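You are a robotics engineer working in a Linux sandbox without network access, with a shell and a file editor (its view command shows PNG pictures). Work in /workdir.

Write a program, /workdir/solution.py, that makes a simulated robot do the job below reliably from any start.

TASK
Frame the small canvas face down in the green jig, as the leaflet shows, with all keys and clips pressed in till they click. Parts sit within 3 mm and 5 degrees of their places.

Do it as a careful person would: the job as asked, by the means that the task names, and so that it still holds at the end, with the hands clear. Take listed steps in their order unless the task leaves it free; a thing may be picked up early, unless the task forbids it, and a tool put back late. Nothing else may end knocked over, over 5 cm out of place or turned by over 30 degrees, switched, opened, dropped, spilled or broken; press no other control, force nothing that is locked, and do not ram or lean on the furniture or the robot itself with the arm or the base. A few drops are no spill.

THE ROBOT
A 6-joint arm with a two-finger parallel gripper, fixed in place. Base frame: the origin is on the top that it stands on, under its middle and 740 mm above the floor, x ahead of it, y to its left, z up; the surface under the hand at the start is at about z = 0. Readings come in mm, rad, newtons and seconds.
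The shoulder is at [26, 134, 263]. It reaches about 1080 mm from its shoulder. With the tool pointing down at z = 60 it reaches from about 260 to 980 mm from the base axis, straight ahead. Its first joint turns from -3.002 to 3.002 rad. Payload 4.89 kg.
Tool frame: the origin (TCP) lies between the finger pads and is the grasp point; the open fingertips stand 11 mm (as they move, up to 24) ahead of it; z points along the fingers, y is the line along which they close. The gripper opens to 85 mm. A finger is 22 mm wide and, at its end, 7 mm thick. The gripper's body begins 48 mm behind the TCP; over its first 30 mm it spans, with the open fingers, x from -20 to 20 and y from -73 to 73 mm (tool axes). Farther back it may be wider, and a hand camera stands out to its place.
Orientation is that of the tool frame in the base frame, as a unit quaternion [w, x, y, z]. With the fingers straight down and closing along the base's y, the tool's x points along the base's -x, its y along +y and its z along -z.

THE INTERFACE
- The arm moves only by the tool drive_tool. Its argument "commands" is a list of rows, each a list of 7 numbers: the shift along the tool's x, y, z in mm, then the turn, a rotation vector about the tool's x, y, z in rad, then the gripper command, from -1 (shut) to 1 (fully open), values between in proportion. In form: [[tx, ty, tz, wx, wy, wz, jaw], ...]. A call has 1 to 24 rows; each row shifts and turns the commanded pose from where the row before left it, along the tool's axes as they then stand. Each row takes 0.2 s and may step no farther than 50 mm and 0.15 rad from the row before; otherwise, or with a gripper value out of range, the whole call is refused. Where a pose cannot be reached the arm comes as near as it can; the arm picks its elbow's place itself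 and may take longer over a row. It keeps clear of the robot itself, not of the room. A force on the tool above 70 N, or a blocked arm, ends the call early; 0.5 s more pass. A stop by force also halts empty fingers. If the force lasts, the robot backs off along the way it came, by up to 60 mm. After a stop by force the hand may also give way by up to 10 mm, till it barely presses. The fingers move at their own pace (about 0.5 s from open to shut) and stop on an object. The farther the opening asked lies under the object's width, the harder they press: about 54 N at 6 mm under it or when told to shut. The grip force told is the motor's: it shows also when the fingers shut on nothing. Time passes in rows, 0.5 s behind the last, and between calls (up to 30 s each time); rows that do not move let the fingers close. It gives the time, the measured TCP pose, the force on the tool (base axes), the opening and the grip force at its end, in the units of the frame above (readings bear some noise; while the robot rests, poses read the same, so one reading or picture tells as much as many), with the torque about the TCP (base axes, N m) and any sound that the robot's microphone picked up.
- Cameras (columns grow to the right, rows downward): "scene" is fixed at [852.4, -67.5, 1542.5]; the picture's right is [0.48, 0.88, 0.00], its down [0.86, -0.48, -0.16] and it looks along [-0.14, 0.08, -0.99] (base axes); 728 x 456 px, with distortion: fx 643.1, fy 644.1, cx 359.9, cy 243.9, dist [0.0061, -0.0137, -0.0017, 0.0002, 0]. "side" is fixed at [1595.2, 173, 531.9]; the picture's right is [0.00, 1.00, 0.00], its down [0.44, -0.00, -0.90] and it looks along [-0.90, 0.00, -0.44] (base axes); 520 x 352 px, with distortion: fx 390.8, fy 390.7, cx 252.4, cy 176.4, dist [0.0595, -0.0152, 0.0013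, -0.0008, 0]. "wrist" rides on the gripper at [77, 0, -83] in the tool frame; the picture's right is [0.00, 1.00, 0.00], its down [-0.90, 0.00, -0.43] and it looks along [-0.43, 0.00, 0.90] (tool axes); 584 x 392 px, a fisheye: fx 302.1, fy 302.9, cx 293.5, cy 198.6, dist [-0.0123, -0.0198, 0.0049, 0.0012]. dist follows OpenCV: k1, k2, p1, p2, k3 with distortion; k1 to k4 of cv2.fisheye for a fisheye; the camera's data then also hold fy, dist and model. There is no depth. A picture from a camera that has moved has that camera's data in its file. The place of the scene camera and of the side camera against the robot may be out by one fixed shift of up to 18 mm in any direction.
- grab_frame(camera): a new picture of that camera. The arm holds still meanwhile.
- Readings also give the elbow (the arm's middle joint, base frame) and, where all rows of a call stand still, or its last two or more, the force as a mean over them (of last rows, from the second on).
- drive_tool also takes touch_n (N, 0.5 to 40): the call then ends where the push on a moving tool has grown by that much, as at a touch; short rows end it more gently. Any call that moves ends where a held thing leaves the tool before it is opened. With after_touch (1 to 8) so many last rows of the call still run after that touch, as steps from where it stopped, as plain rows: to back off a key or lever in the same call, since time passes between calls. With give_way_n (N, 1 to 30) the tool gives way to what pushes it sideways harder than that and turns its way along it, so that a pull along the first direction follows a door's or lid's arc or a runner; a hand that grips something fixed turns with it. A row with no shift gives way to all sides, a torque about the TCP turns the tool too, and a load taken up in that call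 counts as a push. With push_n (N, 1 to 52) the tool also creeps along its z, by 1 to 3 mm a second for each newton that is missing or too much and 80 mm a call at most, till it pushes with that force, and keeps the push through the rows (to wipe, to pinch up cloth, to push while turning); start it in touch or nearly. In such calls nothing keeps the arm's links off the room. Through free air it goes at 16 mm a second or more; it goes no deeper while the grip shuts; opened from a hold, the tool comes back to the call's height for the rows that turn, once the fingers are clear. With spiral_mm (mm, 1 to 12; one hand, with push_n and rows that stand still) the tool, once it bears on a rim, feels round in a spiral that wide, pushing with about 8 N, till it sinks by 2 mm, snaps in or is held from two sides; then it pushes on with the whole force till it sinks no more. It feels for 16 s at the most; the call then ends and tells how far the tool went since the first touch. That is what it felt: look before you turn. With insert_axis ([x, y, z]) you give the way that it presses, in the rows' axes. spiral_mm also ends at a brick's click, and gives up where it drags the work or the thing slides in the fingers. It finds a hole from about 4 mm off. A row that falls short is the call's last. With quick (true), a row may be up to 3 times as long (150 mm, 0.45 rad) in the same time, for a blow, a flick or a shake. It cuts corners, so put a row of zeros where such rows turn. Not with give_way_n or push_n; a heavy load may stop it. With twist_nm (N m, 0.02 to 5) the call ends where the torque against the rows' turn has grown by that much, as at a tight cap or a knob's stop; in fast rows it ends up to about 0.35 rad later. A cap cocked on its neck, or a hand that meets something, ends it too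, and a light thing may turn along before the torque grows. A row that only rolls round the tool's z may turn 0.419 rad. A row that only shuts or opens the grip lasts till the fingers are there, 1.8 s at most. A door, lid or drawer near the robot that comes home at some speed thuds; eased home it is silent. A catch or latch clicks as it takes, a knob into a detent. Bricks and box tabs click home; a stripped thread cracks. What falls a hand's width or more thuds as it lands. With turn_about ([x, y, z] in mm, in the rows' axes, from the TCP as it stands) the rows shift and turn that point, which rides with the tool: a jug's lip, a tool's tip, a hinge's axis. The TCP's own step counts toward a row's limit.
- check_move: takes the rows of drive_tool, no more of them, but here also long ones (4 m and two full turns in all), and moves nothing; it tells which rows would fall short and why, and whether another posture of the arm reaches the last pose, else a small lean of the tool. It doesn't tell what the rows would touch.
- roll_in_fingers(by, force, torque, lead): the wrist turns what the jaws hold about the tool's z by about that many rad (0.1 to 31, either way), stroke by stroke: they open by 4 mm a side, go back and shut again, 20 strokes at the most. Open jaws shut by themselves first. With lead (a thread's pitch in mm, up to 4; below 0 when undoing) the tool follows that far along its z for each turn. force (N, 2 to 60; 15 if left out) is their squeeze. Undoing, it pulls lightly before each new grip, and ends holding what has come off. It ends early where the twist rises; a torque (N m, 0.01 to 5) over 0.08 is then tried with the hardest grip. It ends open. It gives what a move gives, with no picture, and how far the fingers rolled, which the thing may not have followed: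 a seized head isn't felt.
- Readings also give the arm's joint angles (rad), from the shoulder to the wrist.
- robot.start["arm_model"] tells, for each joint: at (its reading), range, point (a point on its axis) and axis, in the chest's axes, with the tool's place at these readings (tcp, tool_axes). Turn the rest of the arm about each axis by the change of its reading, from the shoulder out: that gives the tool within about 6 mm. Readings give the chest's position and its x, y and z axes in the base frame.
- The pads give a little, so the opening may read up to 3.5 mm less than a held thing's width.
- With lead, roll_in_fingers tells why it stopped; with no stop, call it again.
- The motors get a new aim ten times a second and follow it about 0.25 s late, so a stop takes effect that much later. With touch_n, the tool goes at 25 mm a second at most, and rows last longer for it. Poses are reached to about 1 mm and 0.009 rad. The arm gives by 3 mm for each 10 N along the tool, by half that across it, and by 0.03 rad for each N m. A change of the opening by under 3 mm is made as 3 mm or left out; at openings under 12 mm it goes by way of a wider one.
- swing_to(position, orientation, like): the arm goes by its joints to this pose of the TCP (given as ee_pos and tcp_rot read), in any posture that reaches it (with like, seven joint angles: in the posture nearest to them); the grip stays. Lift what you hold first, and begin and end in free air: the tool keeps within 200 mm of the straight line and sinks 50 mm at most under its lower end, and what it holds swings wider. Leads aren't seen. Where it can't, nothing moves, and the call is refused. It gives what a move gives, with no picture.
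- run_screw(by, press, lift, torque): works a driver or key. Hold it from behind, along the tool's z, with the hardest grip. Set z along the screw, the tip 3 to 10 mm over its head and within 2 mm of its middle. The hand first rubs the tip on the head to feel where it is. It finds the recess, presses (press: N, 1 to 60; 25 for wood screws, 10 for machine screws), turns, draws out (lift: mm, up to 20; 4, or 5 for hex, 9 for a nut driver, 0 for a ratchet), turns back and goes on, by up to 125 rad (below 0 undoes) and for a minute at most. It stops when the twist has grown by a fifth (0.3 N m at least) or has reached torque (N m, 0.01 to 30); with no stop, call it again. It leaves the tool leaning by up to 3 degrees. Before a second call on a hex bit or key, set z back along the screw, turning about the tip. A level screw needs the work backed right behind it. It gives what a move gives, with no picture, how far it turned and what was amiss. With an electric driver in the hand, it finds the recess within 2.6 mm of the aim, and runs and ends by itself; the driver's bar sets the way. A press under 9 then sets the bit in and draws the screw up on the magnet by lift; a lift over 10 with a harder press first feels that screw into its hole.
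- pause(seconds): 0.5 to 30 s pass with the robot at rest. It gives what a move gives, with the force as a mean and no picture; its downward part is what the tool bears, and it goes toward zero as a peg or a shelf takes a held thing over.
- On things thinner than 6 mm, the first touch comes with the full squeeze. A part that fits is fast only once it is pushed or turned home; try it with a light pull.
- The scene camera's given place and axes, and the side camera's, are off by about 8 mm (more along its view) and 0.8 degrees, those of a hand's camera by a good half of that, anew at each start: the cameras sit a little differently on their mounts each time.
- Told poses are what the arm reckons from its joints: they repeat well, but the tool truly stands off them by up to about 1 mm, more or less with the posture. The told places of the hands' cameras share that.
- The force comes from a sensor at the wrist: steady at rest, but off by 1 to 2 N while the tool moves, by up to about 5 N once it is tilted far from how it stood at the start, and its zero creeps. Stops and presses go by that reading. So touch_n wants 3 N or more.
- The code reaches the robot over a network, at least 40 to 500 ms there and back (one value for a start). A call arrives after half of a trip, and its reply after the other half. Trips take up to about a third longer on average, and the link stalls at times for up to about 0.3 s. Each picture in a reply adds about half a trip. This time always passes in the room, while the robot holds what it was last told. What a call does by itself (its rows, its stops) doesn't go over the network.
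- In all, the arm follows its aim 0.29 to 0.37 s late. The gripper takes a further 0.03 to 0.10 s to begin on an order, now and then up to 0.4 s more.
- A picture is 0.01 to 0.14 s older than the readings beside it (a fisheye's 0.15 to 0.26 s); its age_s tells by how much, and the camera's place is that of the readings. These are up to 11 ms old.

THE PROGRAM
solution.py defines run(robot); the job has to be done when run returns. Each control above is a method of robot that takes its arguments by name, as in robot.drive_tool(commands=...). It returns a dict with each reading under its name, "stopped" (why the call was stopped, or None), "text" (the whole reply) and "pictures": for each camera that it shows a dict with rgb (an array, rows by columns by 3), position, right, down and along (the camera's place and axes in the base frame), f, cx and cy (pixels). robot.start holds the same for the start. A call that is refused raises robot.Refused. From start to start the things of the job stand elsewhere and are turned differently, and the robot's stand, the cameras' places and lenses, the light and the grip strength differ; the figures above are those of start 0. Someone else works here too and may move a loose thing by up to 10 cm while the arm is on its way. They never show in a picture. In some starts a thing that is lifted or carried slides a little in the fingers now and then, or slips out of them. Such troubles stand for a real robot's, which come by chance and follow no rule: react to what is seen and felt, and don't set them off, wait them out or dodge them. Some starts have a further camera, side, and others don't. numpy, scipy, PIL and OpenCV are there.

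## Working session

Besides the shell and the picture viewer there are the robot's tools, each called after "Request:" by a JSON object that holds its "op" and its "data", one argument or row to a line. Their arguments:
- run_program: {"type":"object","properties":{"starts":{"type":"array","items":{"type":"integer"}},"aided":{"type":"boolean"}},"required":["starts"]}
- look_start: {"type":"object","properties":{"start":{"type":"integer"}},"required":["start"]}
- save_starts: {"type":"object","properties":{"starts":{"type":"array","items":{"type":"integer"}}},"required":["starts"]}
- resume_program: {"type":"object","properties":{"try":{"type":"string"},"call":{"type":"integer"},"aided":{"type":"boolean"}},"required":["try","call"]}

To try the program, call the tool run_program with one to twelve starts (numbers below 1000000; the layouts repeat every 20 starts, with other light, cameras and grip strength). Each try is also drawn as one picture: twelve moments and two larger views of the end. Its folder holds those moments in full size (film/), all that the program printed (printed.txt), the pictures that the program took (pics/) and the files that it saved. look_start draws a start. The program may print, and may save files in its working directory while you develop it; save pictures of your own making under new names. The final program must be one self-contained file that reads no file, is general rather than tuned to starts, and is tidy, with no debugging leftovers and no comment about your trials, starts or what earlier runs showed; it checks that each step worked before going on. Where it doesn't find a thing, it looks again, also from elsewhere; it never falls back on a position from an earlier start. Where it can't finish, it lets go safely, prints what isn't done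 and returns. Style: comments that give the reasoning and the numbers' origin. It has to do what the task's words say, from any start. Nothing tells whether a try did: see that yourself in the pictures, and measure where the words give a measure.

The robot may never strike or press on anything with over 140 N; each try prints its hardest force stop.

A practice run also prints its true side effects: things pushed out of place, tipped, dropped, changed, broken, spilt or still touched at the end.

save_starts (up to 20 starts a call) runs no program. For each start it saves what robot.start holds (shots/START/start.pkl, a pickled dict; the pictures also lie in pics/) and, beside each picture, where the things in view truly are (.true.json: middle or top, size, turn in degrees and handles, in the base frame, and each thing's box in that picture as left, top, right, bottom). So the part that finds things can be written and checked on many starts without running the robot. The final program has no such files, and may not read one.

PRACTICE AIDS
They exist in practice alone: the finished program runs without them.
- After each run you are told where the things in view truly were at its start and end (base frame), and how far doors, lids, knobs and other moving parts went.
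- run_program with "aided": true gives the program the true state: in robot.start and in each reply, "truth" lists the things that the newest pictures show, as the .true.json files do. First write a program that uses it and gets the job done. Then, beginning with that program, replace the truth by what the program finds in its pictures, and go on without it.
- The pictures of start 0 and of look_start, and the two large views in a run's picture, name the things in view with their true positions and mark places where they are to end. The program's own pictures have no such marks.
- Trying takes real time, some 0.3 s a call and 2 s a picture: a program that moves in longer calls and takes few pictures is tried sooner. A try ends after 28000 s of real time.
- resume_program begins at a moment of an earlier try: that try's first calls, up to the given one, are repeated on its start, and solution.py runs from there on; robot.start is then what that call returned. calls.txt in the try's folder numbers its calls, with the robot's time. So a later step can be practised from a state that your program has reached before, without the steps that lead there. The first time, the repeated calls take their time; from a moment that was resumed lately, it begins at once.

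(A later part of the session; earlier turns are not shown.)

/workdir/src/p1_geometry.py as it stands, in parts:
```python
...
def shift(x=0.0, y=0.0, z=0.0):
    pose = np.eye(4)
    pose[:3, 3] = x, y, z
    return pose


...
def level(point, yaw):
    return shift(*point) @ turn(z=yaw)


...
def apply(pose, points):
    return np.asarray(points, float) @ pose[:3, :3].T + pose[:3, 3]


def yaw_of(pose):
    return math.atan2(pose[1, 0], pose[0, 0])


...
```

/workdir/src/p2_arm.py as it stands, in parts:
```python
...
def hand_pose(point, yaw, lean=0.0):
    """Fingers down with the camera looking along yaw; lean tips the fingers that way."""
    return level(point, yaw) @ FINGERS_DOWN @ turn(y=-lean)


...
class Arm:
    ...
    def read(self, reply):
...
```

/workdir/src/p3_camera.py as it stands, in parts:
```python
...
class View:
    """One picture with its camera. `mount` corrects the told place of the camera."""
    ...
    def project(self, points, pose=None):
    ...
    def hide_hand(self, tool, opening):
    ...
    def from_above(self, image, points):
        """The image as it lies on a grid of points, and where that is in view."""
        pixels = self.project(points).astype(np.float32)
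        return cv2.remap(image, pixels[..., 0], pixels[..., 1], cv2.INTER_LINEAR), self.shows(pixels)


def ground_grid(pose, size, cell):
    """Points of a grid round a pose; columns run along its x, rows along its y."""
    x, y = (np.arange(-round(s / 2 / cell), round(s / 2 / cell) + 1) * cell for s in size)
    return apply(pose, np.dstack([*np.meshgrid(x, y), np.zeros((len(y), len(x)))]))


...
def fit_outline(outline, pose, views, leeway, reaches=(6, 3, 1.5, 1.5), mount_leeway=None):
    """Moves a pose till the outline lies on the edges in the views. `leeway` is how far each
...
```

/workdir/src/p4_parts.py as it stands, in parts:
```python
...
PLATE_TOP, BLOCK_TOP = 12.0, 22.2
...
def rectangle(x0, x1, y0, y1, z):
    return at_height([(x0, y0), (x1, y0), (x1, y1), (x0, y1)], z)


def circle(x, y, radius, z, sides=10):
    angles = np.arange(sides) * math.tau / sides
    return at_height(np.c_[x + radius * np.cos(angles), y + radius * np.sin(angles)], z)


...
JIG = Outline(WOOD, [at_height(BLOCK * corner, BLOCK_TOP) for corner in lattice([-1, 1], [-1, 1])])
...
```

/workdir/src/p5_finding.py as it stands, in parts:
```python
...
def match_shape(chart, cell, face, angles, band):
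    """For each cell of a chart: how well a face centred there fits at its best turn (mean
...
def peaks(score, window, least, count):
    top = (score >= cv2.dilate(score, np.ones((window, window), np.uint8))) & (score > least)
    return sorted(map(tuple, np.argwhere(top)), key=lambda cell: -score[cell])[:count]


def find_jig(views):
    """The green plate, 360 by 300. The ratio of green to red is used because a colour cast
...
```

```bash
cd /workdir && cat src/p5_finding.py src/p6_bench.py
```

```text
# ----------------------------------------------------------------------------------------
# Finding things in pictures
# ----------------------------------------------------------------------------------------

class Kind:
    """A sort of thing: its look (an Outline or a Solid), and boxes (low, high) that fill it."""

    def __init__(self, name, look, *boxes):
        self.name, self.look, self.boxes = name, look, boxes
        self.small = isinstance(look, Solid)
        self.middle = (np.min([low for low, _ in boxes], 0) + np.max([high for _, high in boxes], 0)) / 2


def moulding_kind(name, length):
    half = length / 2
    return Kind(name, MOULDINGS[length], ((-half + 5, -17, 0), (half - 5, 0, MOULDING_HEIGHT)),
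                ((-half + 22, 0, 0), (half - 22, 17, MOULDING_HEIGHT)),
                ((-half + 36, 17, 0), (half - 36, 17 + LIP_WIDTH, LIP_HEIGHT)))


LONG, SHORT = moulding_kind("long moulding", FRAME_LENGTH), moulding_kind("short moulding", FRAME_WIDTH)
RACK = Kind("clip holder", HOLDER, ((-105, -25, 0), (105, 25, 16)))
PICTURE = Kind("canvas", CANVAS, ((-120, -90, 0), (120, 90, CANVAS_HEIGHT)))
KEYS = Kind("key", KEY, ((-10, -7.2, -8), (10, 7.2, 8)))
CLIPS = Kind("clip", CLIP, ((-7, -7, 0), (27, 7, TAB_THICKNESS)), ((-7, -7, 0), (7, 7, KNOB_TOP)),
             ((-3, -3, -PIN_LENGTH), (3, 3, 0)))


class Thing:
    def __init__(self, kind, pose, match, view):
        self.kind, self.pose, self.match, self.view = kind, pose, match, view
        self.placed = False
        self.failures = 0

    @property
    def point(self):
        return apply(self.pose, self.kind.middle)

    def boxes(self, pose=None):
        return [Box(self.pose if pose is None else pose, low, high) for low, high in self.kind.boxes]

    def points(self, pose=None):
        return np.vstack([box.points(8 if self.kind.small else 24) for box in self.boxes(pose)])


def match_shape(chart, cell, face, angles, band):
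    """For each cell of a chart: how well a face centred there fits at its best turn (mean
    inside less mean in a band round it), and that turn."""
    half = math.ceil((norm(face[:, :2], axis=1).max() + band) / cell) + 1
    padded = cv2.copyMakeBorder(chart, half, half, half, half, cv2.BORDER_CONSTANT, value=0)
    best, turns = np.full(chart.shape, -np.inf, np.float32), np.zeros(chart.shape)
    for angle in angles:
        inside = np.zeros((2 * half + 1,) * 2, np.uint8)
        corners = apply(turn(z=angle), face)[:, :2] / cell + half
        cv2.fillPoly(inside, [(corners * 16).round().astype(np.int32)], 1, shift=4)
        gap = cv2.distanceTransform(1 - inside, cv2.DIST_L2, 3) * cell
        around = (gap > 0) & (gap <= band)
        score = cv2.matchTemplate(padded, np.float32(inside / inside.sum() - around / around.sum()), cv2.TM_CCORR)
        turns[score > best] = angle
        best = np.maximum(best, score)
    return best, turns


def peaks(score, window, least, count):
    top = (score >= cv2.dilate(score, np.ones((window, window), np.uint8))) & (score > least)
    return sorted(map(tuple, np.argwhere(top)), key=lambda cell: -score[cell])[:count]


def find_jig(views):
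    """The green plate, 360 by 300. The ratio of green to red is used because a colour cast
    only shifts it as a whole. The blocks then give the exact pose."""
    grid = ground_grid(shift(*views[0].pose[:2, 3], PLATE_TOP), (1700, 1700), 8.0)
    total, count = np.zeros(grid.shape[:2], np.float32), 1e-3
    for view in views:
        smooth = np.log(cv2.GaussianBlur(view.rgb, (0, 0), 1.5) + 8)
        green, shown = view.from_above(smooth[..., 1] - smooth[..., 0], grid)
        total, count = total + green * shown, count + shown
    chart = np.float32(np.where(count > 0.5, total / count - np.median((total / count)[count > 0.5]), 0))
    score, turns = match_shape(chart, 8.0, rectangle(-180, 180, -150, 150, 0), np.radians(range(0, 180, 3)), 30)
    for cell in peaks(score, 21, 0.08, 3):
        pose, share, _ = fit_outline(JIG, level([*grid[cell][:2], 0], turns[cell]), views,
                                     (10, 10, 0, 0, 0, 0.05), (14, 10, 6, 4, 4), (3, 3, 3, 0.007, 0.007, 0.007))
        if share > 0.4:
            return pose
    return None


def find_leaflet(views, jig, guess=None):
    """The white board, standing beside one of the jig's long sides (or near a guess). Tried
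    on a coarse grid of poses, then on finer ones, then fitted by its edges."""
    def ring(out):
        corners = rectangle(-BOARD_WIDTH / 2 - out, BOARD_WIDTH / 2 + out, -out, BOARD_LENGTH + out, 0)
        return np.vstack([np.linspace(a, b, 8, endpoint=False) for a, b in zip(corners, np.roll(corners, -1, 0))])

    charts = []
    for view in views:
        white = cv2.morphologyEx(view.rgb.min(2), cv2.MORPH_CLOSE, np.ones((7, 7)))  # wipes the print
        charts.append((cv2.GaussianBlur(white, (0, 0), 1.5) / 40 - 3).clip(-0.5, 0.5) * view.usable)

    def best(poses, margin):
        points = apply(BOARD, np.vstack([ring(-margin), ring(-70), ring(margin)]))
        points = points @ poses[:, :3, :3].transpose(0, 2, 1) + poses[:, None, :3, 3]
        score = 0
        for view, chart in zip(views, charts):
            pixels = view.project(points).astype(np.float32)
            score = score + cv2.remap(chart, pixels, None, cv2.INTER_LINEAR) @ np.repeat([1, 0.5, -1], 32)
        return poses[score.argmax()]

    def around(pose, across, along, step, angle, count):
        spots = lattice(np.arange(-across, across + 1, step), np.arange(-along, along + 1, step), [0])
        return np.array([pose @ turn(z=k * angle) for k in range(-count, count + 1)])[:, None] + \
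            np.array([shift(*pose[:3, :3] @ spot) - np.eye(4) for spot in spots])

    guesses = [jig @ turn(z=k * math.pi) @ shift(y=270) for k in (0, 1)] if guess is None else [guess]
    pose = best(np.concatenate([around(g, 240, 140, 20, rad(5), 6).reshape(-1, 4, 4) for g in guesses]), 22)
    pose = best(around(pose, 28, 28, 4, rad(1), 7).reshape(-1, 4, 4), 7)
    board, share, _ = fit_outline(LEAFLET, pose @ BOARD, views, (5, 5, 5, 0.004, 0.02, 0.02), (6, 4, 3, 3))
    foot = board @ inv(BOARD)
    return level([*foot[:2, 3], 0], yaw_of(foot)), share


def find_large(view, bench, kinds, taken):
    """Mouldings, holder and canvas, by the shapes of their top faces. `taken` are the boxes of
    what is known to stand there for good; they count neither for nor against a shape."""
    centre = (apply(inv(bench), view.pose[:3, 3] + 250 * view.pose[:3, 2]) * [1, 1, 0])
    grid = ground_grid(bench @ shift(*centre) @ shift(z=22), (760, 760), 3.0)
    rgb, shown = view.from_above(cv2.GaussianBlur(view.rgb, (0, 0), 0.8), grid)
    on_bench = np.all(np.abs(apply(inv(bench), grid)[..., :2] - BENCH_MIDDLE) < BENCH_HALF, -1)
    known = np.zeros(view.usable.shape, np.uint8)
    for box in taken:
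        cv2.fillConvexPoly(known, cv2.convexHull(view.project(box.points(40)).round().astype(np.int32)), 1)
    shown &= on_bench & (view.from_above(known, grid)[0] == 0)
    red, green, blue = np.moveaxis(rgb + 1, -1, 0)
    ground = np.percentile(blue[shown], 35) if shown.any() else 60.0
    bright = (2 * (red / ground - 1.5)).clip(0, 1) * 0.5 + (red / ground - 2).clip(0, 1) * 0.5
    charts = {WOOD: bright * (10 * (red - blue) / (red + blue) - 1.2).clip(0, 1),
              WHITE: (blue / ground - 1.4).clip(0, 1)}
    found = []
    for kind in kinds:
        chart = np.float32((charts[kind.look.mix] - 0.4) * shown)
        if chart.max() < 0.2:
            continue
        angles = np.radians(range(0, 360 if kind in (LONG, SHORT) else 180, 3))
        score, turns = match_shape(chart, 3.0, kind.look.faces[0], angles, 12)
        for cell in peaks(score, 9, 0.35, 6):
            pose = level([*grid[cell][:2], 0], turns[cell] + yaw_of(bench))
            for guess in [pose, pose @ turn(z=math.pi)][:1 + (kind in (LONG, SHORT))]:
                fitted, share, _ = fit_outline(kind.look, guess, [view], (6, 5, 0, 0, 0, 0.04), (9, 5, 3, 2))
                tilted, more, _ = fit_outline(kind.look, fitted, [view], (4, 4, 10, 0.1, 0.1, 0.03), (9, 6, 4, 2, 2))
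                if more > share + 0.12:  # it lies on something
                    fitted, share = tilted, more - 0.05
                if share > 0.6 and view.shows(view.project(apply(fitted, kind.look.points))).mean() > 0.75:
                    found.append(Thing(kind, fitted, share, view))
    kept = []
    for thing in sorted(found, key=lambda t: -t.match):
        if not any(box.gap(thing.point) < 5 for other in kept for box in other.boxes()):
            kept.append(thing)
    return kept


def find_small(view, bench, kind, ground_at, ruled_out):
    """Keys or clips: spots of their colour, each then compared with drawings of the part."""
    reach = 0.9 * view.pose[2, 3] + 40
    grid = ground_grid(shift(*view.pose[:2, 3] + 0.5 * view.pose[2, 3] * view.pose[:2, 2], 12), (2 * reach,) * 2, 1.5)
    chart, shown = view.from_above(view.channel(kind.look.mix), grid)
    inner = cv2.erode(shown.astype(np.uint8), np.ones((15, 15))) > 0
    inner &= np.all(np.abs(apply(inv(bench), grid)[..., :2] - BENCH_MIDDLE) < BENCH_HALF, -1)
    # An opening takes away what is long or wide, such as edges and mouldings' lips.
    smooth = cv2.GaussianBlur(chart, (0, 0), 2.0)
    bars = [cv2.line(np.zeros((31, 31), np.uint8), (round(15 - 15 * math.cos(a)), round(15 - 15 * math.sin(a))),
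                     (round(15 + 15 * math.cos(a)), round(15 + 15 * math.sin(a))), 1) for a in np.radians(range(0, 180, 10))]
    spots = smooth - np.max([cv2.morphologyEx(smooth, cv2.MORPH_OPEN, bar) for bar in bars], 0)
    found = []
    for cell in peaks(np.float32(spots * inner), 13, 22, 14):
        ray, point = grid[cell] - view.pose[:3, 3], grid[cell]
        for _ in range(2):
            ground = ground_at(point)
            point = grid[cell] + ray * (ground + 11 - grid[cell][2]) / ray[2]
        if ruled_out(point) or any(norm(thing.point - point) < 16 for thing in found):
            continue
        match, pose = search_solid(kind.look, np.r_[point[:2], ground], view, kind.look.attitudes)[0]
        if match > 0.5:
            found.append(Thing(kind, pose, match, view))
    return found


def tab_heading(view, hole):
    """Which way the tab of a clip standing in a hole points, and how clearly. Polished brass
    can be as pale as the wood, so this goes by the tab's three edges, not its colour."""
    image = cv2.GaussianBlur(view.rgb, (0, 0), 0.7)
    edges = [((x, 7 * side, 0), (0, 0.7, 0)) for x in range(9, 27) for side in (-1, 1)]
    edges += [((27, y, 0), (0.7, 0, 0)) for y in range(-6, 7)]
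    points, across = (np.array(column, float) for column in zip(*edges))
    yaws, scores = np.radians(np.arange(0, 360, 0.5)), []
    for yaw in yaws:
        pose = level(hole + (TAB_THICKNESS + 0.6) * UP, yaw)
        pixels = view.project(apply(pose, np.stack([points - across, points + across]))).astype(np.float32)
        one, other = cv2.remap(image, pixels, None, cv2.INTER_LINEAR)
        scores.append(np.sqrt(norm(one - other, axis=1)).mean())
    scores = np.convolve(np.tile(scores, 3), np.hanning(9), "same")[len(yaws):-len(yaws)]
    return yaws[scores.argmax()], scores.max() / np.median(scores)


# ----------------------------------------------------------------------------------------
# The workplace: what stands where, looking about and getting about
# ----------------------------------------------------------------------------------------

SIGHT = np.array([-math.sin(rad(18)), 0, math.cos(rad(18))])  # middle of the view past the fingers
BASE_PLATE = Box(np.eye(4), (-152, -152, 80), (152, 152, 102))  # it overhangs the bench


def leaflet_boxes(pose, doubt):
    """Board, foot and the struts behind the board, grown by the doubt in their place."""
    half = BOARD_WIDTH / 2 + doubt
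    return [Box(pose @ BOARD, (-half, -doubt, -3 - doubt), (half, BOARD_LENGTH + doubt, doubt)),
            Box(pose, (-half, -doubt, 0), (half, FOOT_DEPTH + doubt, 3)),
            Box(pose, (-half + 60, 100, 0), (half - 60, 165, 170))]


def smallest_gap(boxes, centres, radii):
    """For each pose's balls, the smallest gap to the boxes; beyond 50 mm is of no interest."""
    gap = np.full(len(centres), 50.0)
    low, high = (centres - radii[:, None]).min(0), (centres + radii[:, None]).max(0)
    for box in boxes:
        extent = np.abs(box.pose[:3, :3]) @ box.half + 12
        near = np.all((low < box.pose[:3, 3] + extent) & (high > box.pose[:3, 3] - extent), 1)
        if near.any():
            gap = np.minimum(gap, (box.gap(centres[:, near]) - radii[near]).min(1))
    return gap


class Workplace:
    def __init__(self, robot):
        self.robot, self.arm = robot, Arm(robot)
        self.mount, self.balance = np.eye(4), 1.0
        self.jig = self.leaflet = None
        self.doubt = 15.0  # in the leaflet's place, till the camera is calibrated
        self.things = []
        self.held = self.grasp = None  # the part in the hand, and the tool's pose in its axes

    # ---- room to move

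    def fixtures(self):
        """The jig, the robot's base plate and the chest behind the bench (160 high)."""
        blocks = [Box(self.jig, *np.sort([low * corner, high * corner], 0)) for corner in lattice([-1, 1], [-1, 1], [1])
                  for low, high in ((np.array([105, 125, 0]), np.array([174, 144, BLOCK_TOP])),
                                    (np.array([155, 75, 0]), np.array([174, 144, BLOCK_TOP])))]
        return blocks + [Box(self.jig, (-180, -150, 0), (180, 150, PLATE_TOP)), BASE_PLATE,
                         Box(self.jig, (-410, 472, 0), (410, 1100, 165))]

    def boxes(self, skip=None, leaflet=True):
        boxes = self.fixtures() + (leaflet_boxes(self.leaflet, self.doubt) if leaflet else [])
        return boxes + [box for thing in self.things if thing not in (skip, self.held) for box in thing.boxes()]

    def balls(self, poses, opening, load=None):
        """Which poses are in range, and for those the balls that fill arm, hand and load."""
        joints, centres, radii = posture(poses)
        valid = in_range(joints)
        hand = hand_balls(opening) if load is None else np.vstack([hand_balls(opening), load])
        points = hand[:, :3] @ poses[valid, :3, :3].transpose(0, 2, 1) + poses[valid, None, :3, 3]
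        return valid, np.concatenate([centres[valid], points], 1), np.r_[radii + 3, hand[:, 3]]

    def room(self, poses, opening, boxes, load=None):
        """The smallest gap between the robot and anything else at each pose; -99 out of range."""
        poses = np.asarray(poses)
        valid, centres, radii = self.balls(poses, opening, load)
        gap = np.full(len(poses), -99.0)
        if valid.any():
            gap[valid] = np.minimum(smallest_gap(boxes, centres, radii), (centres[..., 2] - radii).min(1))
        return gap

    def ground_at(self, point):
        """Height of what a small part would lie on there."""
        boxes = self.fixtures()[:-2] + [box for thing in self.things if not thing.kind.small and thing is not self.held
                                        for box in thing.boxes()]
        heights = np.arange(0.0, 60.0, 0.5)
        column = np.c_[np.tile(point[:2], (len(heights), 1)), heights]
        return heights[np.min([box.gap(column) for box in boxes], 0) <= 0.01].max(initial=0.0)

    def routes(self, start, goal, hanging):
        """Ways to a pose as (up, across, down), the low and straight ones first: a part that
        slips should not fall far. `hanging` tells how far hand and load reach under the TCP."""
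        def lifted(pose, height):
            return raised(pose, max(0.0, height + hanging(pose) - pose[2, 3]))

        low = 34.0 if self.held else 62.0  # over mouldings on the bench; over clips on the frame
        stops = [apply(self.jig, spot) for spot in ((0, 0, 0), (260, 40, 0), (0, -120, 0), (-230, -90, 0), (330, 200, 0))]
        for heights, vias in (((low, 48, 62, 95), [None]), ((48, 70), stops), ((160, 300), [None] + stops)):
            for height in sorted({max(h, low) for h in heights}):
                top = lifted(goal, height)
                for first in sorted({low, height}, reverse=True):
                    up = lifted(start, first)
                    for via in vias:
                        for long_way in (False, True):
                            if via is None:
                                yield up, [(top, long_way)]
                                continue
                            for halfway in (up, between(up, top, 2, long_way)[0], top):
                                stop = lifted(moved(halfway, via + UP * min(up[2, 3], top[2, 3])), height)
                                yield up, [(stop, long_way and halfway is top), (top, long_way and halfway is up)]

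    def travel(self, goal):
        """Goes to a pose in free air by a way on which nothing is touched."""
        arm = self.arm
        arm.rezero()
        opening, boxes, load = max(arm.width, 0.0), self.boxes(), None
        reach = finger_points(opening)
        if self.held:
            points = self.held.points(inv(self.grasp))
            load, reach = np.c_[points, np.full(len(points), 6.0)], np.vstack([reach, points])
        # The arm lags 0.3 s and cuts corners, so it halts at each; a load goes more slowly.
        step, angle = (30.0, 0.1) if self.held else (45.0, 0.13)
        at_start, at_goal = self.room([arm.aim, goal], opening, boxes, load)
        for up, legs in self.routes(arm.aim, goal, lambda pose: -(reach @ pose[2, :3]).min()):
            across, last = [], up
            for pose, long_way in legs:
                across += [*line(last, pose, step, angle, long_way), pose]
                last = pose
            rise, sink = line(arm.aim, up, 20.0), line(last, goal, 15.0)
            joints = posture(np.array([up, *across]))[0]
            if not np.all(np.abs(np.diff(joints, axis=0)) < 0.7):
                continue
            gap = self.room([*rise, up, *across, *sink], opening, boxes, load)
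            if (gap[:len(rise)].min() < min(at_start, 0) - 1 or gap[-len(sink):].min() < min(at_goal, 0) - 1
                    or gap[len(rise):-len(sink)].min() < (0 if self.held else min(at_start, 0) - 1)):
                continue
            path = [*rise, up] * int(distance(arm.aim, up) > 0.5) + across
            path += [last, *sink] * int(distance(last, goal) > 0.5)
            if arm.can_follow(path):
                arm.follow(path)
                return
        raise Failed("no clear way")

    # ---- looking

    def snap(self):
        """A picture from the hand. It is up to 0.26 s old, so the arm rests first."""
        self.arm.rest(1)
        view = View(self.robot.grab_frame(camera="wrist")["pictures"]["wrist"], self.mount, self.balance)
        view.hide_hand(self.arm.pose, self.arm.width)
        return view

    def look(self, point, span, yaw=None, slant=0.0):
        """Looks at a point from `span` mm, as nearly from above (or at that slant) as the
        room allows. A yaw says which way is up in the picture."""
        poses, costs = [], []
        for heading, lean in lattice(np.radians(range(0, 360, 15)), np.radians([-55, -42, -30, -18, -5, 8, 22])):
            pose = hand_pose((0, 0, 0), heading, lean)
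            poses.append(moved(pose, point - pose[:3, :3] @ (HAND_CAMERA + span * SIGHT)))
            wanted = norm(turn_between(self.arm.aim, pose)) * 0.1 if yaw is None else 1 - math.cos(heading - yaw)
            costs.append(abs(abs(lean + rad(18)) - slant) + wanted)
        costs = np.where(self.room(poses, self.arm.opening, self.boxes()) > 4, costs, np.inf)
        for k in np.argsort(costs)[:4]:
            if np.isfinite(costs[k]):
                try:
                    self.travel(poses[k])
                    return self.snap()
                except Failed:
                    if self.arm.stopped:
                        raise
        raise Failed("no place to look from")

    def loose(self, kind):
        return [thing for thing in self.things if thing.kind is kind and not thing.placed and thing is not self.held]

    def update(self, view, kinds):
        """Brings the list of loose things up to date with what a picture shows well."""
        def well_seen(thing):
            points = np.vstack([thing.points(), thing.point + lattice([-20, 20], [-20, 20], [0])])
            return (view.shows(view.project(points)).mean() > 0.95
                    and norm((thing.point - view.pose[:3, 3])[:2]) < 0.6 * view.pose[2, 3])

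        def ruled_out(point):
            ray = np.linspace(point, view.pose[:3, 3], 60)
            return (min(box.gap(ray).min() for box in leaflet_boxes(self.leaflet, 4) + [BASE_PLATE]) < 4
                    or any(norm(t.point - point) < 20 for t in self.things if t.placed and t.kind.small))

        def merge(found, sorts):
            for old in [thing for kind in sorts for thing in self.loose(kind)]:
                same = [new for new in found if new.kind is old.kind and norm(new.point - old.point) < 16]
                if same:
                    found.remove(same[0])
                    if well_seen(same[0]) or not old.view or same[0].match > old.match:
                        old.pose, old.match, old.view = same[0].pose, same[0].match, view
                elif well_seen(old):
                    self.things.remove(old)
            self.things += found

        large = [kind for kind in kinds if not kind.small]
        if large:
            taken = self.fixtures()[:8] + leaflet_boxes(self.leaflet, 0)[:2]
            taken += [box for thing in self.things if thing.placed for box in thing.boxes()]
            merge(find_large(view, self.jig, large, taken), large)
        for kind in kinds:
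            if kind.small:
                merge(find_small(view, self.jig, kind, self.ground_at, ruled_out), [kind])

    def survey(self, spots, kinds, yaw=None):
        self.arm.grip(85)
        for x, y in spots:
            try:
                self.update(self.look(apply(self.jig, (x, y, 0)), 340, yaw), kinds)
            except Failed as trouble:
                print("could not look at a part of the bench:", trouble)
                self.back_off()

    def back_off(self):
        """After a stop: straight up a little, so that the next way starts in free air."""
        if self.arm.stopped:
            self.arm.nudge(25 * UP, 10)

    # ---- first bearings

    def look_round(self, swing):
        """Three pictures all round from 420 mm up, well above the leaflet. Only the hand rolls:
        a swing of the arm could push the leaflet over with the shoulder."""
        arm = self.arm

        def lookout(angle, roll):
            return shift(*SHOULDER[:2]) @ turn(z=angle) @ hand_pose((520, SIDE_OFFSET, 420), roll)

        now = posture(arm.pose[None])[0][0]
        arm.move(raised(arm.aim, max(0.0, 340 - arm.aim[2, 3])))
        arm.move(lookout(now[0], -now[5]))
        rolls = np.array([-2.1, 0, 2.1]) * (1 if now[5] > 0 else -1)
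        count = 1 + math.ceil(max(abs(swing - now[0]) / 0.08, abs(rolls[0] + now[5]) / 0.1))
        arm.follow([lookout(*x) for x in np.linspace((now[0], -now[5]), (swing, rolls[0]), count)])
        views = []
        for roll in rolls:
            arm.move(lookout(swing, roll))
            views.append(self.snap())
        return views

    def get_bearings(self):
        """Finds the jig and the leaflet, and the bench's grey for the white balance."""
        self.arm.grip(85)
        swing = posture(self.arm.pose[None])[0][0, 0]
        for _ in range(4):
            views = self.look_round(swing)
            self.jig = find_jig(views)
            if self.jig is not None:
                # From a little left of the jig the leaflet's face is seen, not its back.
                beside = math.atan2(*(self.jig[:3, 3] - SHOULDER)[1::-1]) + 0.15
                if swing <= beside + 0.1:
                    break
                swing = beside
            else:
                swing += math.copysign(0.4, 0.5 - swing)  # on toward the middle of the bench
        if self.jig is None:
            raise Failed("the jig was not found")
        around = ground_grid(self.jig, (700, 430), 6.0)
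        colours = np.vstack([rgb[shown] for rgb, shown in (view.from_above(view.rgb, around) for view in views)])
        dull = colours[(colours[:, 1] < colours[:, 0] * 1.1) & (colours.sum(1) < np.percentile(colours.sum(1), 45))]
        self.balance = 60 / np.median(dull, 0)
        for view in views:
            view.rgb *= self.balance
        self.leaflet, _ = find_leaflet(views, self.jig)
        if apply(inv(self.jig), self.leaflet[:3, 3])[1] < 0:
            self.jig = self.jig @ turn(z=math.pi)
        return views

    def calibrate(self, views):
        """The hand camera sits about 5 mm and half a degree off its told place. The jig's
        blocks, seen from all round, near and far, show by how much."""
        start = yaw_of(self.jig)
        plan = [((0, 0), 300, 0, 0), ((140, 110), 150, 0.8, 0.4), ((0, 0), 270, 1.6, 0.3), ((140, -110), 150, -0.6, 0.0),
                ((0, 0), 270, -1.6, 0.3), ((140, -110), 150, -2.6, 0.4), ((0, 0), 300, -3.1, 0)]
        views = list(views)
        for (x, y), span, yaw, slant in plan:
            try:
                views.append(self.look(apply(self.jig, (x, y, BLOCK_TOP)), span, start + yaw, slant))
            except Failed:
                self.back_off()
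        self.jig, share, change = fit_outline(JIG, self.jig, views, (8, 8, 0.7, 0, 0, 0.03), (10, 8, 5, 3, 2, 1.5, 1.5),
                                              (5, 5, 5, 0.01, 0.01, 0.01))
        if share < 0.6:
            raise Failed("the camera could not be calibrated on the jig")
        self.mount = self.mount @ change
        self.jig[2, 3] = 0.0
        for view in views:
            view.pose = view.told @ self.mount
        return views
```

```bash
cd /workdir && for f in dev/lib.py dev/devlog.py dev/ex11.py dev/fake.py dev/exlib.py dev/ex10.py dev/mont.py; do echo "#### $f"; cat $f; done; ls runs; ls shots/0 shots/0/pics
```

```text
#### dev/lib.py
import glob,sys,pickle,time
for f in sorted(glob.glob('/workdir/src/p*.py')): exec(compile(open(f).read(),f,'exec'))
np.set_printoptions(precision=2, suppress=True, linewidth=170)
#### dev/devlog.py
import pickle, time
np.set_printoptions(precision=2, suppress=True, linewidth=170)
LOG = []
_snap = Workplace.snap
def snap(self):
    self.arm.rest(1)
    o = self.robot.grab_frame(camera="wrist"); pic = o["pictures"]["wrist"]
    view = View(pic, self.mount, self.balance); view.hide_hand(self.arm.pose, self.arm.width)
    import inspect
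    view.truth = o.get('truth'); view.index = len(LOG); LOG.append(1)
    with open('log.pkl', 'ab') as f:
        pickle.dump(dict(pic=pic, tool=self.arm.pose, width=self.arm.width, mount=self.mount, balance=self.balance, truth=view.truth, jig=self.jig, leaflet=self.leaflet,
            by='<'.join(s.function for s in inspect.stack(0)[1:4]), held=self.held and (self.held.kind.name, self.grasp),
            things=[(t.kind.name, t.pose, t.placed) for t in self.things]), f)
    return view
Workplace.snap = snap
#### dev/ex11.py
def run(robot):
    w=Workplace(robot); t=time.time()
    V=w.get_bearings(); print('jig',w.jig[:2,3],math.degrees(yaw_of(w.jig)),'leaf',apply(w.leaflet,(0,96.5,0)),math.degrees(yaw_of(w.leaflet)),w.balance)
    V2=w.calibrate(V); print('jig',w.jig[:2,3],math.degrees(yaw_of(w.jig)),len(V2),w.mount[:3,3],1e3*turn_between(np.eye(4),w.mount))
    w.leaflet,s=find_leaflet(V,w.jig,w.leaflet); w.doubt=4; print('leaf',apply(w.leaflet,(0,96.5,0)),math.degrees(yaw_of(w.leaflet)),s)
    for x,y in ((120,160),(380,300),(400,0),(-350,0)):
        try: w.look(apply(w.jig,(x,y,0)),340)
        except Failed as e: print(x,y,e)
#### dev/fake.py
# offline check of the first looks with the start pictures
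exec(open('dev/lib.py').read())
for s in (0,2,8,15,1,13,14,17):
    d=pickle.load(open(f'shots/{s}/start.pkl','rb')); v=View(d['pictures']['wrist']); v.hide_hand(hand_pose(d['ee_pos'],0),85)
    t=time.time(); J=find_jig([v]); print(s,None if J is None else (J[:2,3],math.degrees(yaw_of(J))),time.time()-t)
    if J is not None and s in(0,15): t=time.time(); L,sh=find_leaflet([v],J); print(apply(L,(0,96.5,0)),math.degrees(yaw_of(L)),sh,time.time()-t)
#### dev/exlib.py
import pickle
np.set_printoptions(precision=2, suppress=True, linewidth=170)
LOG=[]
def say(a,n): print(n,'p',a.pose[:3,3],'err',a.pose[:3,3]-a.aim[:3,3],turn_between(a.aim,a.pose)*1000,'F',a.force,a.moment,'w',a.width,a.heard,a.stopped[:90])
def shot(a,name,cam='wrist'):
    a.rest(); o=a.robot.grab_frame(camera=cam); LOG.append((name,a.pose[:3,3],a.pose[:3,:3],o['pictures'][cam],o.get('truth'),a.width)); pickle.dump(LOG,open('log.pkl','wb')); return o
def cam_at(target,yaw,lean,dist):
    T=hand_pose([0,0,0],yaw,lean); R=T[:3,:3]
    return moved(T,np.array(target,float)-R@np.array([-.43,0,.903])*dist-R@HAND_CAMERA)
def fly(a,T,z):
    a.rezero(); A=moved(a.aim,np.r_[a.aim[:2,3],max(z,a.aim[2,3])]); B=moved(T,np.r_[T[:2,3],max(z,T[2,3])])
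    for lw in (False,True):
        P=line(A,B,long_way=lw); q=posture(np.concatenate([A[None],P]))[0]
        if np.abs(np.diff(q,axis=0)).max()<1 and np.abs(q[:,5]).max()<2.95: break
    else: print('no way',q[[0,-1]])
    a.follow(np.concatenate([line(a.aim,A),P,line(B,T,20)]))
def truth(a,name,cam='scene'): return [(t['name'],t['centre'],t['yaw'],t['tilt']) for t in a.robot.grab_frame(camera=cam)['truth'] if name in t['name']]
MOUNT=np.eye(4)
def look(a,name):
    o=shot(a,name); v=View(o['pictures']['wrist'],MOUNT); v.hide_hand(a.pose,a.width); v.truth=o.get('truth'); return v
def tr(v,name,near): 
    T=[t for t in v.truth if name in t['name']]
    if not T: return None
    t=min(T,key=lambda t:norm(np.subtract(t['centre'][:2],near[:2]))); return (t['centre'],t['yaw'],t['tilt'],t['foot_top_z'])
def desc(T): return (T[:3,3],round(math.degrees(yaw_of(T)),1),T[2,:3])
def best(Ts,key=None):
    Ts=np.array(Ts); q,c,r=posture(Ts); ok=np.all((q>JOINT_LOW)&(q<JOINT_HIGH),1)&((c[...,2]-r).min(1)>20)
    cost=np.where(ok,abs(q[:,5]) if key is None else key(q),99); print('best',ok.sum(),q[cost.argmin()]); return Ts[cost.argmin()]
def push(a,f,**kw):
    o=a.robot.drive_tool(commands=a.rows(np.array([a.aim]*3)),push_n=f,**kw); a.read(o); a.aim=a.pose; say(a,'push %d'%f); return o
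#### dev/ex10.py
def run(robot):
    global MOUNT
    MOUNT=wiggle([3.1,-4.5,3.0,-.005,-.003,-.010])
    a=Arm(robot); J=level([597.1,110.2,0],rad(45.05)); a.grip(42)
    C=level([917,346,0],rad(39))
    fly(a,cam_at(C[:3,3]-[60,30,0],rad(39),0,300),120); v=look(a,'canvas'); C,s,_=fit_outline(CANVAS,C,[v],(3,3,0,0,0,.03)); print(desc(C),s)
    G=hand_pose([-106,0,5+finger_reach(28)],math.pi/2)
    fly(a,shift(z=25)@C@G,90); a.move(C@G,3,touch_n=4); a.grip(0); say(a,'bar')
    a.nudge([0,0,48],15); say(a,'lifted'); v=look(a,'held'); print(tr(v,'canvas',C[:3,3]))
    D=J@level([0,0,36.5],math.pi/2); fly(a,shift(z=10)@D@G,60); a.move(D@G,2,touch_n=5); say(a,'set'); a.grip(42); a.nudge([0,0,60],20)
    fly(a,cam_at(D[:3,3],rad(45),rad(-20),280),120); v=look(a,'canvas'); print(tr(v,'small',D[:3,3]))
    C,s,_=fit_outline(CANVAS,J@level([0,0,36],math.pi/2),[v],(3,3,0,0,0,.03)); print(desc(C),s)
    G=hand_pose([0,0,6+finger_reach(22)],-math.pi/2)
    fly(a,shift(z=25)@C@G,110); a.move(C@G,3,touch_n=4); a.grip(0); say(a,'cross'); a.nudge([0,0,8],10)
    D=J@shift(z=18); fly(a,shift(z=23)@D@G,60); a.settle(shift(z=21)@D@G); v=look(a,'held'); print(tr(v,'small',D[:3,3]))
    a.move(shift(z=-3)@D@G,2,touch_n=5); say(a,'in'); a.grip(36); a.nudge([0,0,60],20)
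    v=look(a,'canvas in'); print(tr(v,'small',D[:3,3]))
    for P,hole in (([762,434,0.],[522.1,186,36]),([597,450,0.],[671.9,34.6,36])):
        hole=np.array(hole,float); P=np.array(P); inward=math.atan2(*(J[:2,3]-hole[:2])[::-1])
        fly(a,cam_at(hole,rad(20),rad(-20),140),110); v=look(a,'hole'); H,s,_=fit_outline(HOLE,shift(*hole),[v],(2,2,0,0,0,0),(3,2,1.5)); print('hole',H[:3,3],s); hole=H[:3,3]
        a.grip(26); fly(a,cam_at(P,rad(30),rad(-15),170),110); v=look(a,'clip'); m,T=search_solid(CLIP,P,v,CLIP.attitudes)[0]; print(m,desc(T))
        al=rad(15); up=np.array([0,np.sign(T[2,1]),0]); G=np.eye(4); G[:3,2]=-math.cos(al)*up-math.sin(al)*UP; G[:3,0]=math.cos(al)*UP-math.sin(al)*up; G[:3,1]=np.cross(G[:3,2],G[:3,0])
        G[:3,3]=up*(-6.2+11*math.sin(al))+UP*(2.8+11*math.cos(al))-24*G[:3,2]
        print(posture((T@G)[None])[0]); fly(a,shift(z=35)@T@G,90); v2=look(a,'clip'); T,m=fit_solid(CLIP,T,[v,v2],(2,2,0,0,0,.1)); print(m,desc(T))
        a.move(shift(z=16)@T@G,10); a.settle(shift(z=16)@T@G); a.move(shift(z=3)@T@G,2,touch_n=4); a.settle(T@G,step=2); say(a,'around'); look(a,'around'); a.grip(0); say(a,'knob')
        a.nudge([0,0,50],15); v=look(a,'held'); print(tr(v,'clip',P))
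        A=best([level(hole,y)@G for y in np.radians(np.arange(0,360,10))],key=lambda q:abs(q[:,4]-1.57)*.3+abs(q[:,5])*.2-q[:,2]*.2)
        a.nudge([0,0,40]); fly(a,hand_pose([640,80,130],yaw_of(A@inv(FINGERS_DOWN))),130); fly(a,shift(z=40)@A,110); say(a,'over'); look(a,'over'); a.settle(shift(z=14)@A); v=look(a,'over'); print(tr(v,'clip',hole))
        print(a.move(shift(z=2)@A,1.5,touch_n=4)); say(a,'pin')
        if a.pose[2,3]-A[2,3]>6:
            o=push(a,6,spiral_mm=3,insert_axis=list(map(float,-a.aim[2,:3]))); print(o['text'][:300])
        v=look(a,'pinned'); print(tr(v,'clip',hole)); a.grip(26); a.move(a.aim@shift(z=-25),8); a.nudge([0,0,60])
        y=yaw_of(A@inv(G)); Gk=hand_pose([0,0,3.5+24],math.pi); fly(a,shift(z=35)@level(hole,y)@Gk,120); v=look(a,'standing'); print(tr(v,'clip',hole))
        T,m=fit_solid(CLIP,level(hole+UP,y),[v],(0,0,0,0,0,.2)); print(m,desc(T),math.degrees(y))
        Gk=min((hand_pose([0,0,4+24],k) for k in (math.pi,0)),key=lambda G:max(abs(posture(np.array([T@G,level(hole,inward)@G]))[0][:,5])))
        fly(a,shift(z=20)@T@Gk,95); a.move(T@Gk,2,touch_n=4); a.grip(0); say(a,'top grip')
        fly(a,level(hole+UP,inward)@Gk,0); say(a,'turned'); v=look(a,'turned'); print(tr(v,'clip',hole))
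        for f in (6,12,20,30,40,50):
            if push(a,f).get('heard'): break
        a.nudge([0,0,.3*norm(a.force)]); a.grip(26); a.nudge([0,0,40],15); v=look(a,'done'); print(tr(v,'clip',hole))
#### dev/mont.py
import pickle,numpy as np,cv2,sys,os,json
S=[s for s in range(20) if os.path.exists(f'shots/{s}/start.pkl')]
ims=[]
for s in S:
    d=pickle.load(open(f'shots/{s}/start.pkl','rb'))
    im=d['pictures']['scene']['rgb'][:,:,::-1].copy()
    print(s,im.shape,d['pictures']['wrist']['rgb'].shape,d['ee_pos'],d['tcp_rot'],list(d['pictures']),d['pictures']['scene']['position'],d['pictures']['scene']['f'],d['pictures']['wrist']['f'])
    im=cv2.resize(im,(728,456))
    cv2.putText(im,str(s),(5,25),0,1,(0,255,255),2)
    ims.append(im)
while len(ims)%6: ims.append(np.zeros_like(ims[0]))
for k in range(0,len(ims),6):
    m=np.vstack([np.hstack(ims[k+i:k+i+2]) for i in (0,2,4)])
    cv2.imwrite(f'view/scenes{k//6}.jpg',m)
002_start1
003_start0
004_start0
005_start0
006_start0
007_start1
008_start5
009_start5
010_start5
011_start2
012_start1
012_start2
013_start2
014_start5
shots/0:
pics
start.pkl

shots/0/pics:
000_scene.json
000_scene.png
000_scene.true.json
000_side.json
000_side.png
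000_side.true.json
000_wrist.json
000_wrist.png
000_wrist.true.json
```

View /workdir/start0/pics/000_scene.png

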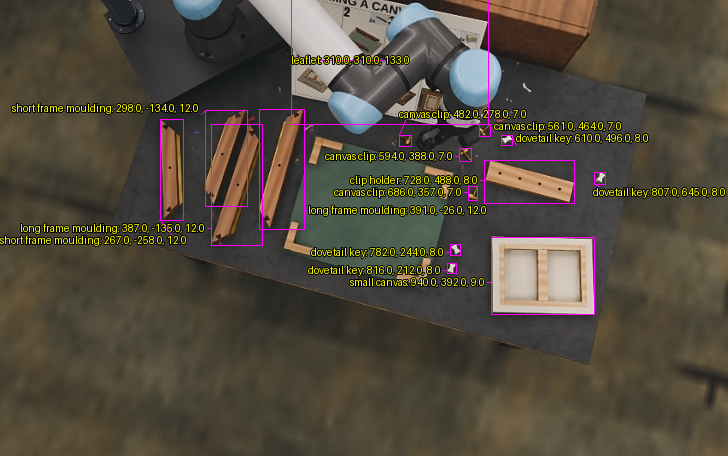

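View /workdir/start0/pics/000_wrist.png

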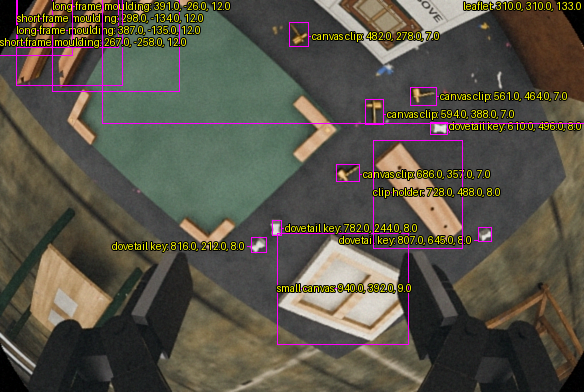

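```bash
cd /workdir && cat > dev/fake2.py <<'EOF'
exec(open('dev/lib.py').read())
ims=[]
for s in (0,2,15,1,14,17):
    d=pickle.load(open(f'shots/{s}/start.pkl','rb')); v=View(d['pictures']['wrist']); v.hide_hand(hand_pose(d['ee_pos'],0),85)
    views=[v]
    grid = ground_grid(shift(*views[0].pose[:2, 3], PLATE_TOP), (1700, 1700), 8.0)
    total, count = np.zeros(grid.shape[:2], np.float32), 1e-3
    for view in views:
        smooth = np.log(cv2.GaussianBlur(view.rgb, (0, 0), 1.5) + 8)
        green, shown = view.from_above(smooth[..., 1] - smooth[..., 0], grid)
        total, count = total + green * shown, count + shown
    chart = np.float32(np.where(count > 0.5, total / count - np.median((total / count)[count > 0.5]), 0))
    score, turns = match_shape(chart, 8.0, rectangle(-180, 180, -150, 150, 0), np.radians(range(0, 180, 3)), 30)
    im=v.rgb.astype(np.uint8)[...,::-1].copy()
    for cell in peaks(score, 21, 0.08, 3):
        g=level([*grid[cell][:2], 0], turns[cell])
        pose, share, _ = fit_outline(JIG, g, views,(10, 10, 0, 0, 0, 0.05), (14, 10, 6, 4, 4), (3, 3, 3, 0.007, 0.007, 0.007))
        print(s,score[cell],grid[cell],math.degrees(turns[cell]),pose[:2,3],math.degrees(yaw_of(pose)),share)
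        for P,c in((g,(0,0,255)),(pose,(255,255,0))):
            for p in v.project(apply(P,JIG.points)): cv2.circle(im,tuple(int(x) for x in p.round()),0,c,1)
    ims.append(im)
cv2.imwrite('view/a.png',np.vstack([np.hstack(ims[k:k+2]) for k in (0,2,4)]))
EOF
python3 dev/fake2.py
```

```text
0 0.22578317 [590.7 108.9  12. ] 27.0 [586.24 103.7 ] 26.364844002471195 0.11009174311926606
0 0.10627088 [638.7 652.9  12. ] 42.0 [645.21 643.71] 44.924148860999686 0.10416666666666667
2 0.22901145 [569.2  59.1  12. ] 81.0 [569.2  59.1] 81.0 0.0
2 0.091993555 [633.2 627.1  12. ] 36.0 [637.36 612.09] 33.84021477517116 0.09027777777777778
15 0.18769981 [589.4 104.2  12. ] 29.999999999999996 [586.87 103.96] 25.12139584974033 0.1111111111111111
15 0.089044794 [645.4 648.2  12. ] 39.0 [634.93 649.65] 37.922649995608005 0.0763888888888889
1 0.22447407 [583.9  97.8  12. ] 59.99999999999999 [580.46 101.18] 60.31122292569777 0.09219858156028368
14 0.20373768 [345.8 489.3  12. ] 75.0 [353.2 479.3] 77.40812307489611 0.11650485436893204
17 0.21288517 [593.8 119.7  12. ] 66.0 [589.77 119.16] 69.53070505713708 0.08333333333333333
```

View /workdir/view/a.png

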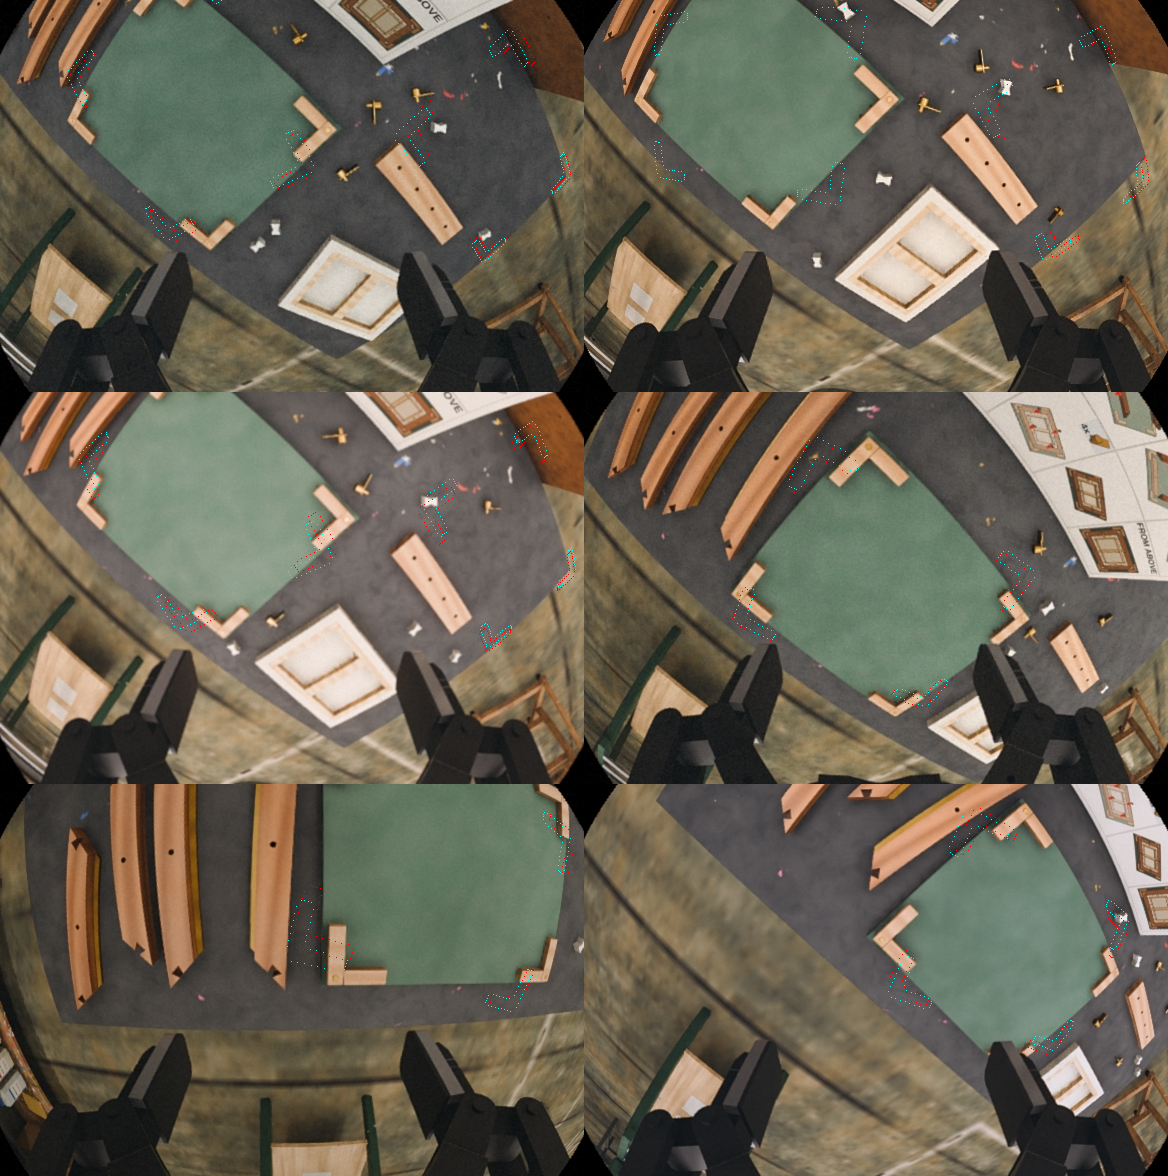

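```bash
cd /workdir && python3 - <<'EOF'
import re
s=open('src/p5_finding.py').read()
s=s.replace("""    chart = np.float32(np.where(count > 0.5, total / count - np.median((total / count)[count > 0.5]), 0))
    score, turns = match_shape(chart, 8.0, rectangle(-180, 180, -150, 150, 0), np.radians(range(0, 180, 3)), 30)
    for cell in peaks(score, 21, 0.08, 3):
""","""    green = total / count - np.median((total / count)[count > 0.5])
    chart = np.float32(((5 * green).clip(0, 1) - 0.4) * (count > 0.5))
    score, turns = match_shape(chart, 8.0, rectangle(-180, 180, -150, 150, 0), np.radians(range(0, 180, 2)), 30)
    for cell in peaks(score, 21, 0.25, 3):
""")
open('src/p5_finding.py','w').write(s)
EOF
cat > dev/fake.py <<'EOF'
exec(open('dev/lib.py').read())
for s in range(20):
    if s==11: continue
    d=pickle.load(open(f'shots/{s}/start.pkl','rb')); v=View(d['pictures']['wrist']); w,x,y,z=d['tcp_rot']; T=shift(*d['ee_pos']); T[:3,:3]=Rotation.from_quat([x,y,z,w]).as_matrix(); v.hide_hand(T,85)
    t=time.time(); J=find_jig([v]); print(s,None if J is None else (J[:2,3],math.degrees(yaw_of(J))),time.time()-t)
EOF
python3 dev/fake.py; cat src/p*.py dev/devlog.py dev/ex11.py > solution.py
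```

```text
0 None 0.17120575904846191
1 (array([600.05, 108.79]), 44.88699484474745) 0.1693735122680664
2 None 0.16980862617492676
3 None 0.16774559020996094
4 (array([585.83, 118.88]), 44.81257052012156) 0.16780638694763184
5 None 0.1802823543548584
6 None 0.15500283241271973
7 None 0.15450024604797363
8 (array([602.72, 111.41]), 45.16857262767757) 0.16939425468444824
9 (array([343.48, 497.16]), 90.34709819237071) 0.1702866554260254
10 None 0.1671600341796875
12 (array([342.22, 407.74]), 92.77767803471669) 0.17042112350463867
13 (array([591.04, 110.21]), 45.04422027362253) 0.17046451568603516
14 None 0.169203519821167
15 (array([597.68, 110.38]), 44.49284787974094) 0.16802525520324707
16 None 0.15686511993408203
17 None 0.16722869873046875
18 None 0.16040396690368652
19 (array([542.51, 143.22]), 43.821009340293394) 0.16885066032409668
```

```bash
cd /workdir && python3 - <<'EOF'
s=open('dev/fake2.py').read()
s=s.replace("chart = np.float32(np.where(count > 0.5, total / count - np.median((total / count)[count > 0.5]), 0))","green = total / count - np.median((total / count)[count > 0.5]); chart = np.float32(((5 * green).clip(0, 1) - 0.4) * (count > 0.5))").replace("range(0, 180, 3)","range(0, 180, 2)").replace("21, 0.08","21, 0.2").replace("(0,2,15,1,14,17)","(0,2,3,5,14,17)")
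s=s.replace("ims.append(im)","c=cv2.resize(((chart+.4)*255).astype(np.uint8),(392,392)); ims.append(np.hstack([im,np.dstack([c]*3)]))")
open('dev/fake2.py','w').write(s)
EOF
python3 dev/fake2.py
```

```text
0 0.6279733 [598.7 108.9  12. ] 62.0 [590.54 101.82] 64.56566211198923 0.1037037037037037
2 0.6346166 [569.2  59.1  12. ] 66.0 [567.59  64.21] 69.51887179652518 0.061068702290076333
3 0.4320479 [530.5 165.1  12. ] 46.0 [538.4  170.15] 44.650490187717615 0.26851851851851855
5 0.40146393 [173.1  93.8  12. ] 46.0 [175.81 101.27] 48.699439338247814 0.1595744680851064
5 0.2759835 [ 69.1 909.8  12. ] 44.0 [ 74.17 900.72] 44.883059149104156 0.3484848484848485
14 0.55732405 [361.8 505.3  12. ] 114.00000000000001 [362.98 516.79] 115.46539889853997 0.057692307692307696
17 0.61990094 [593.8 119.7  12. ] 76.0 [589.83 117.24] 69.94147624077448 0.08333333333333333
```

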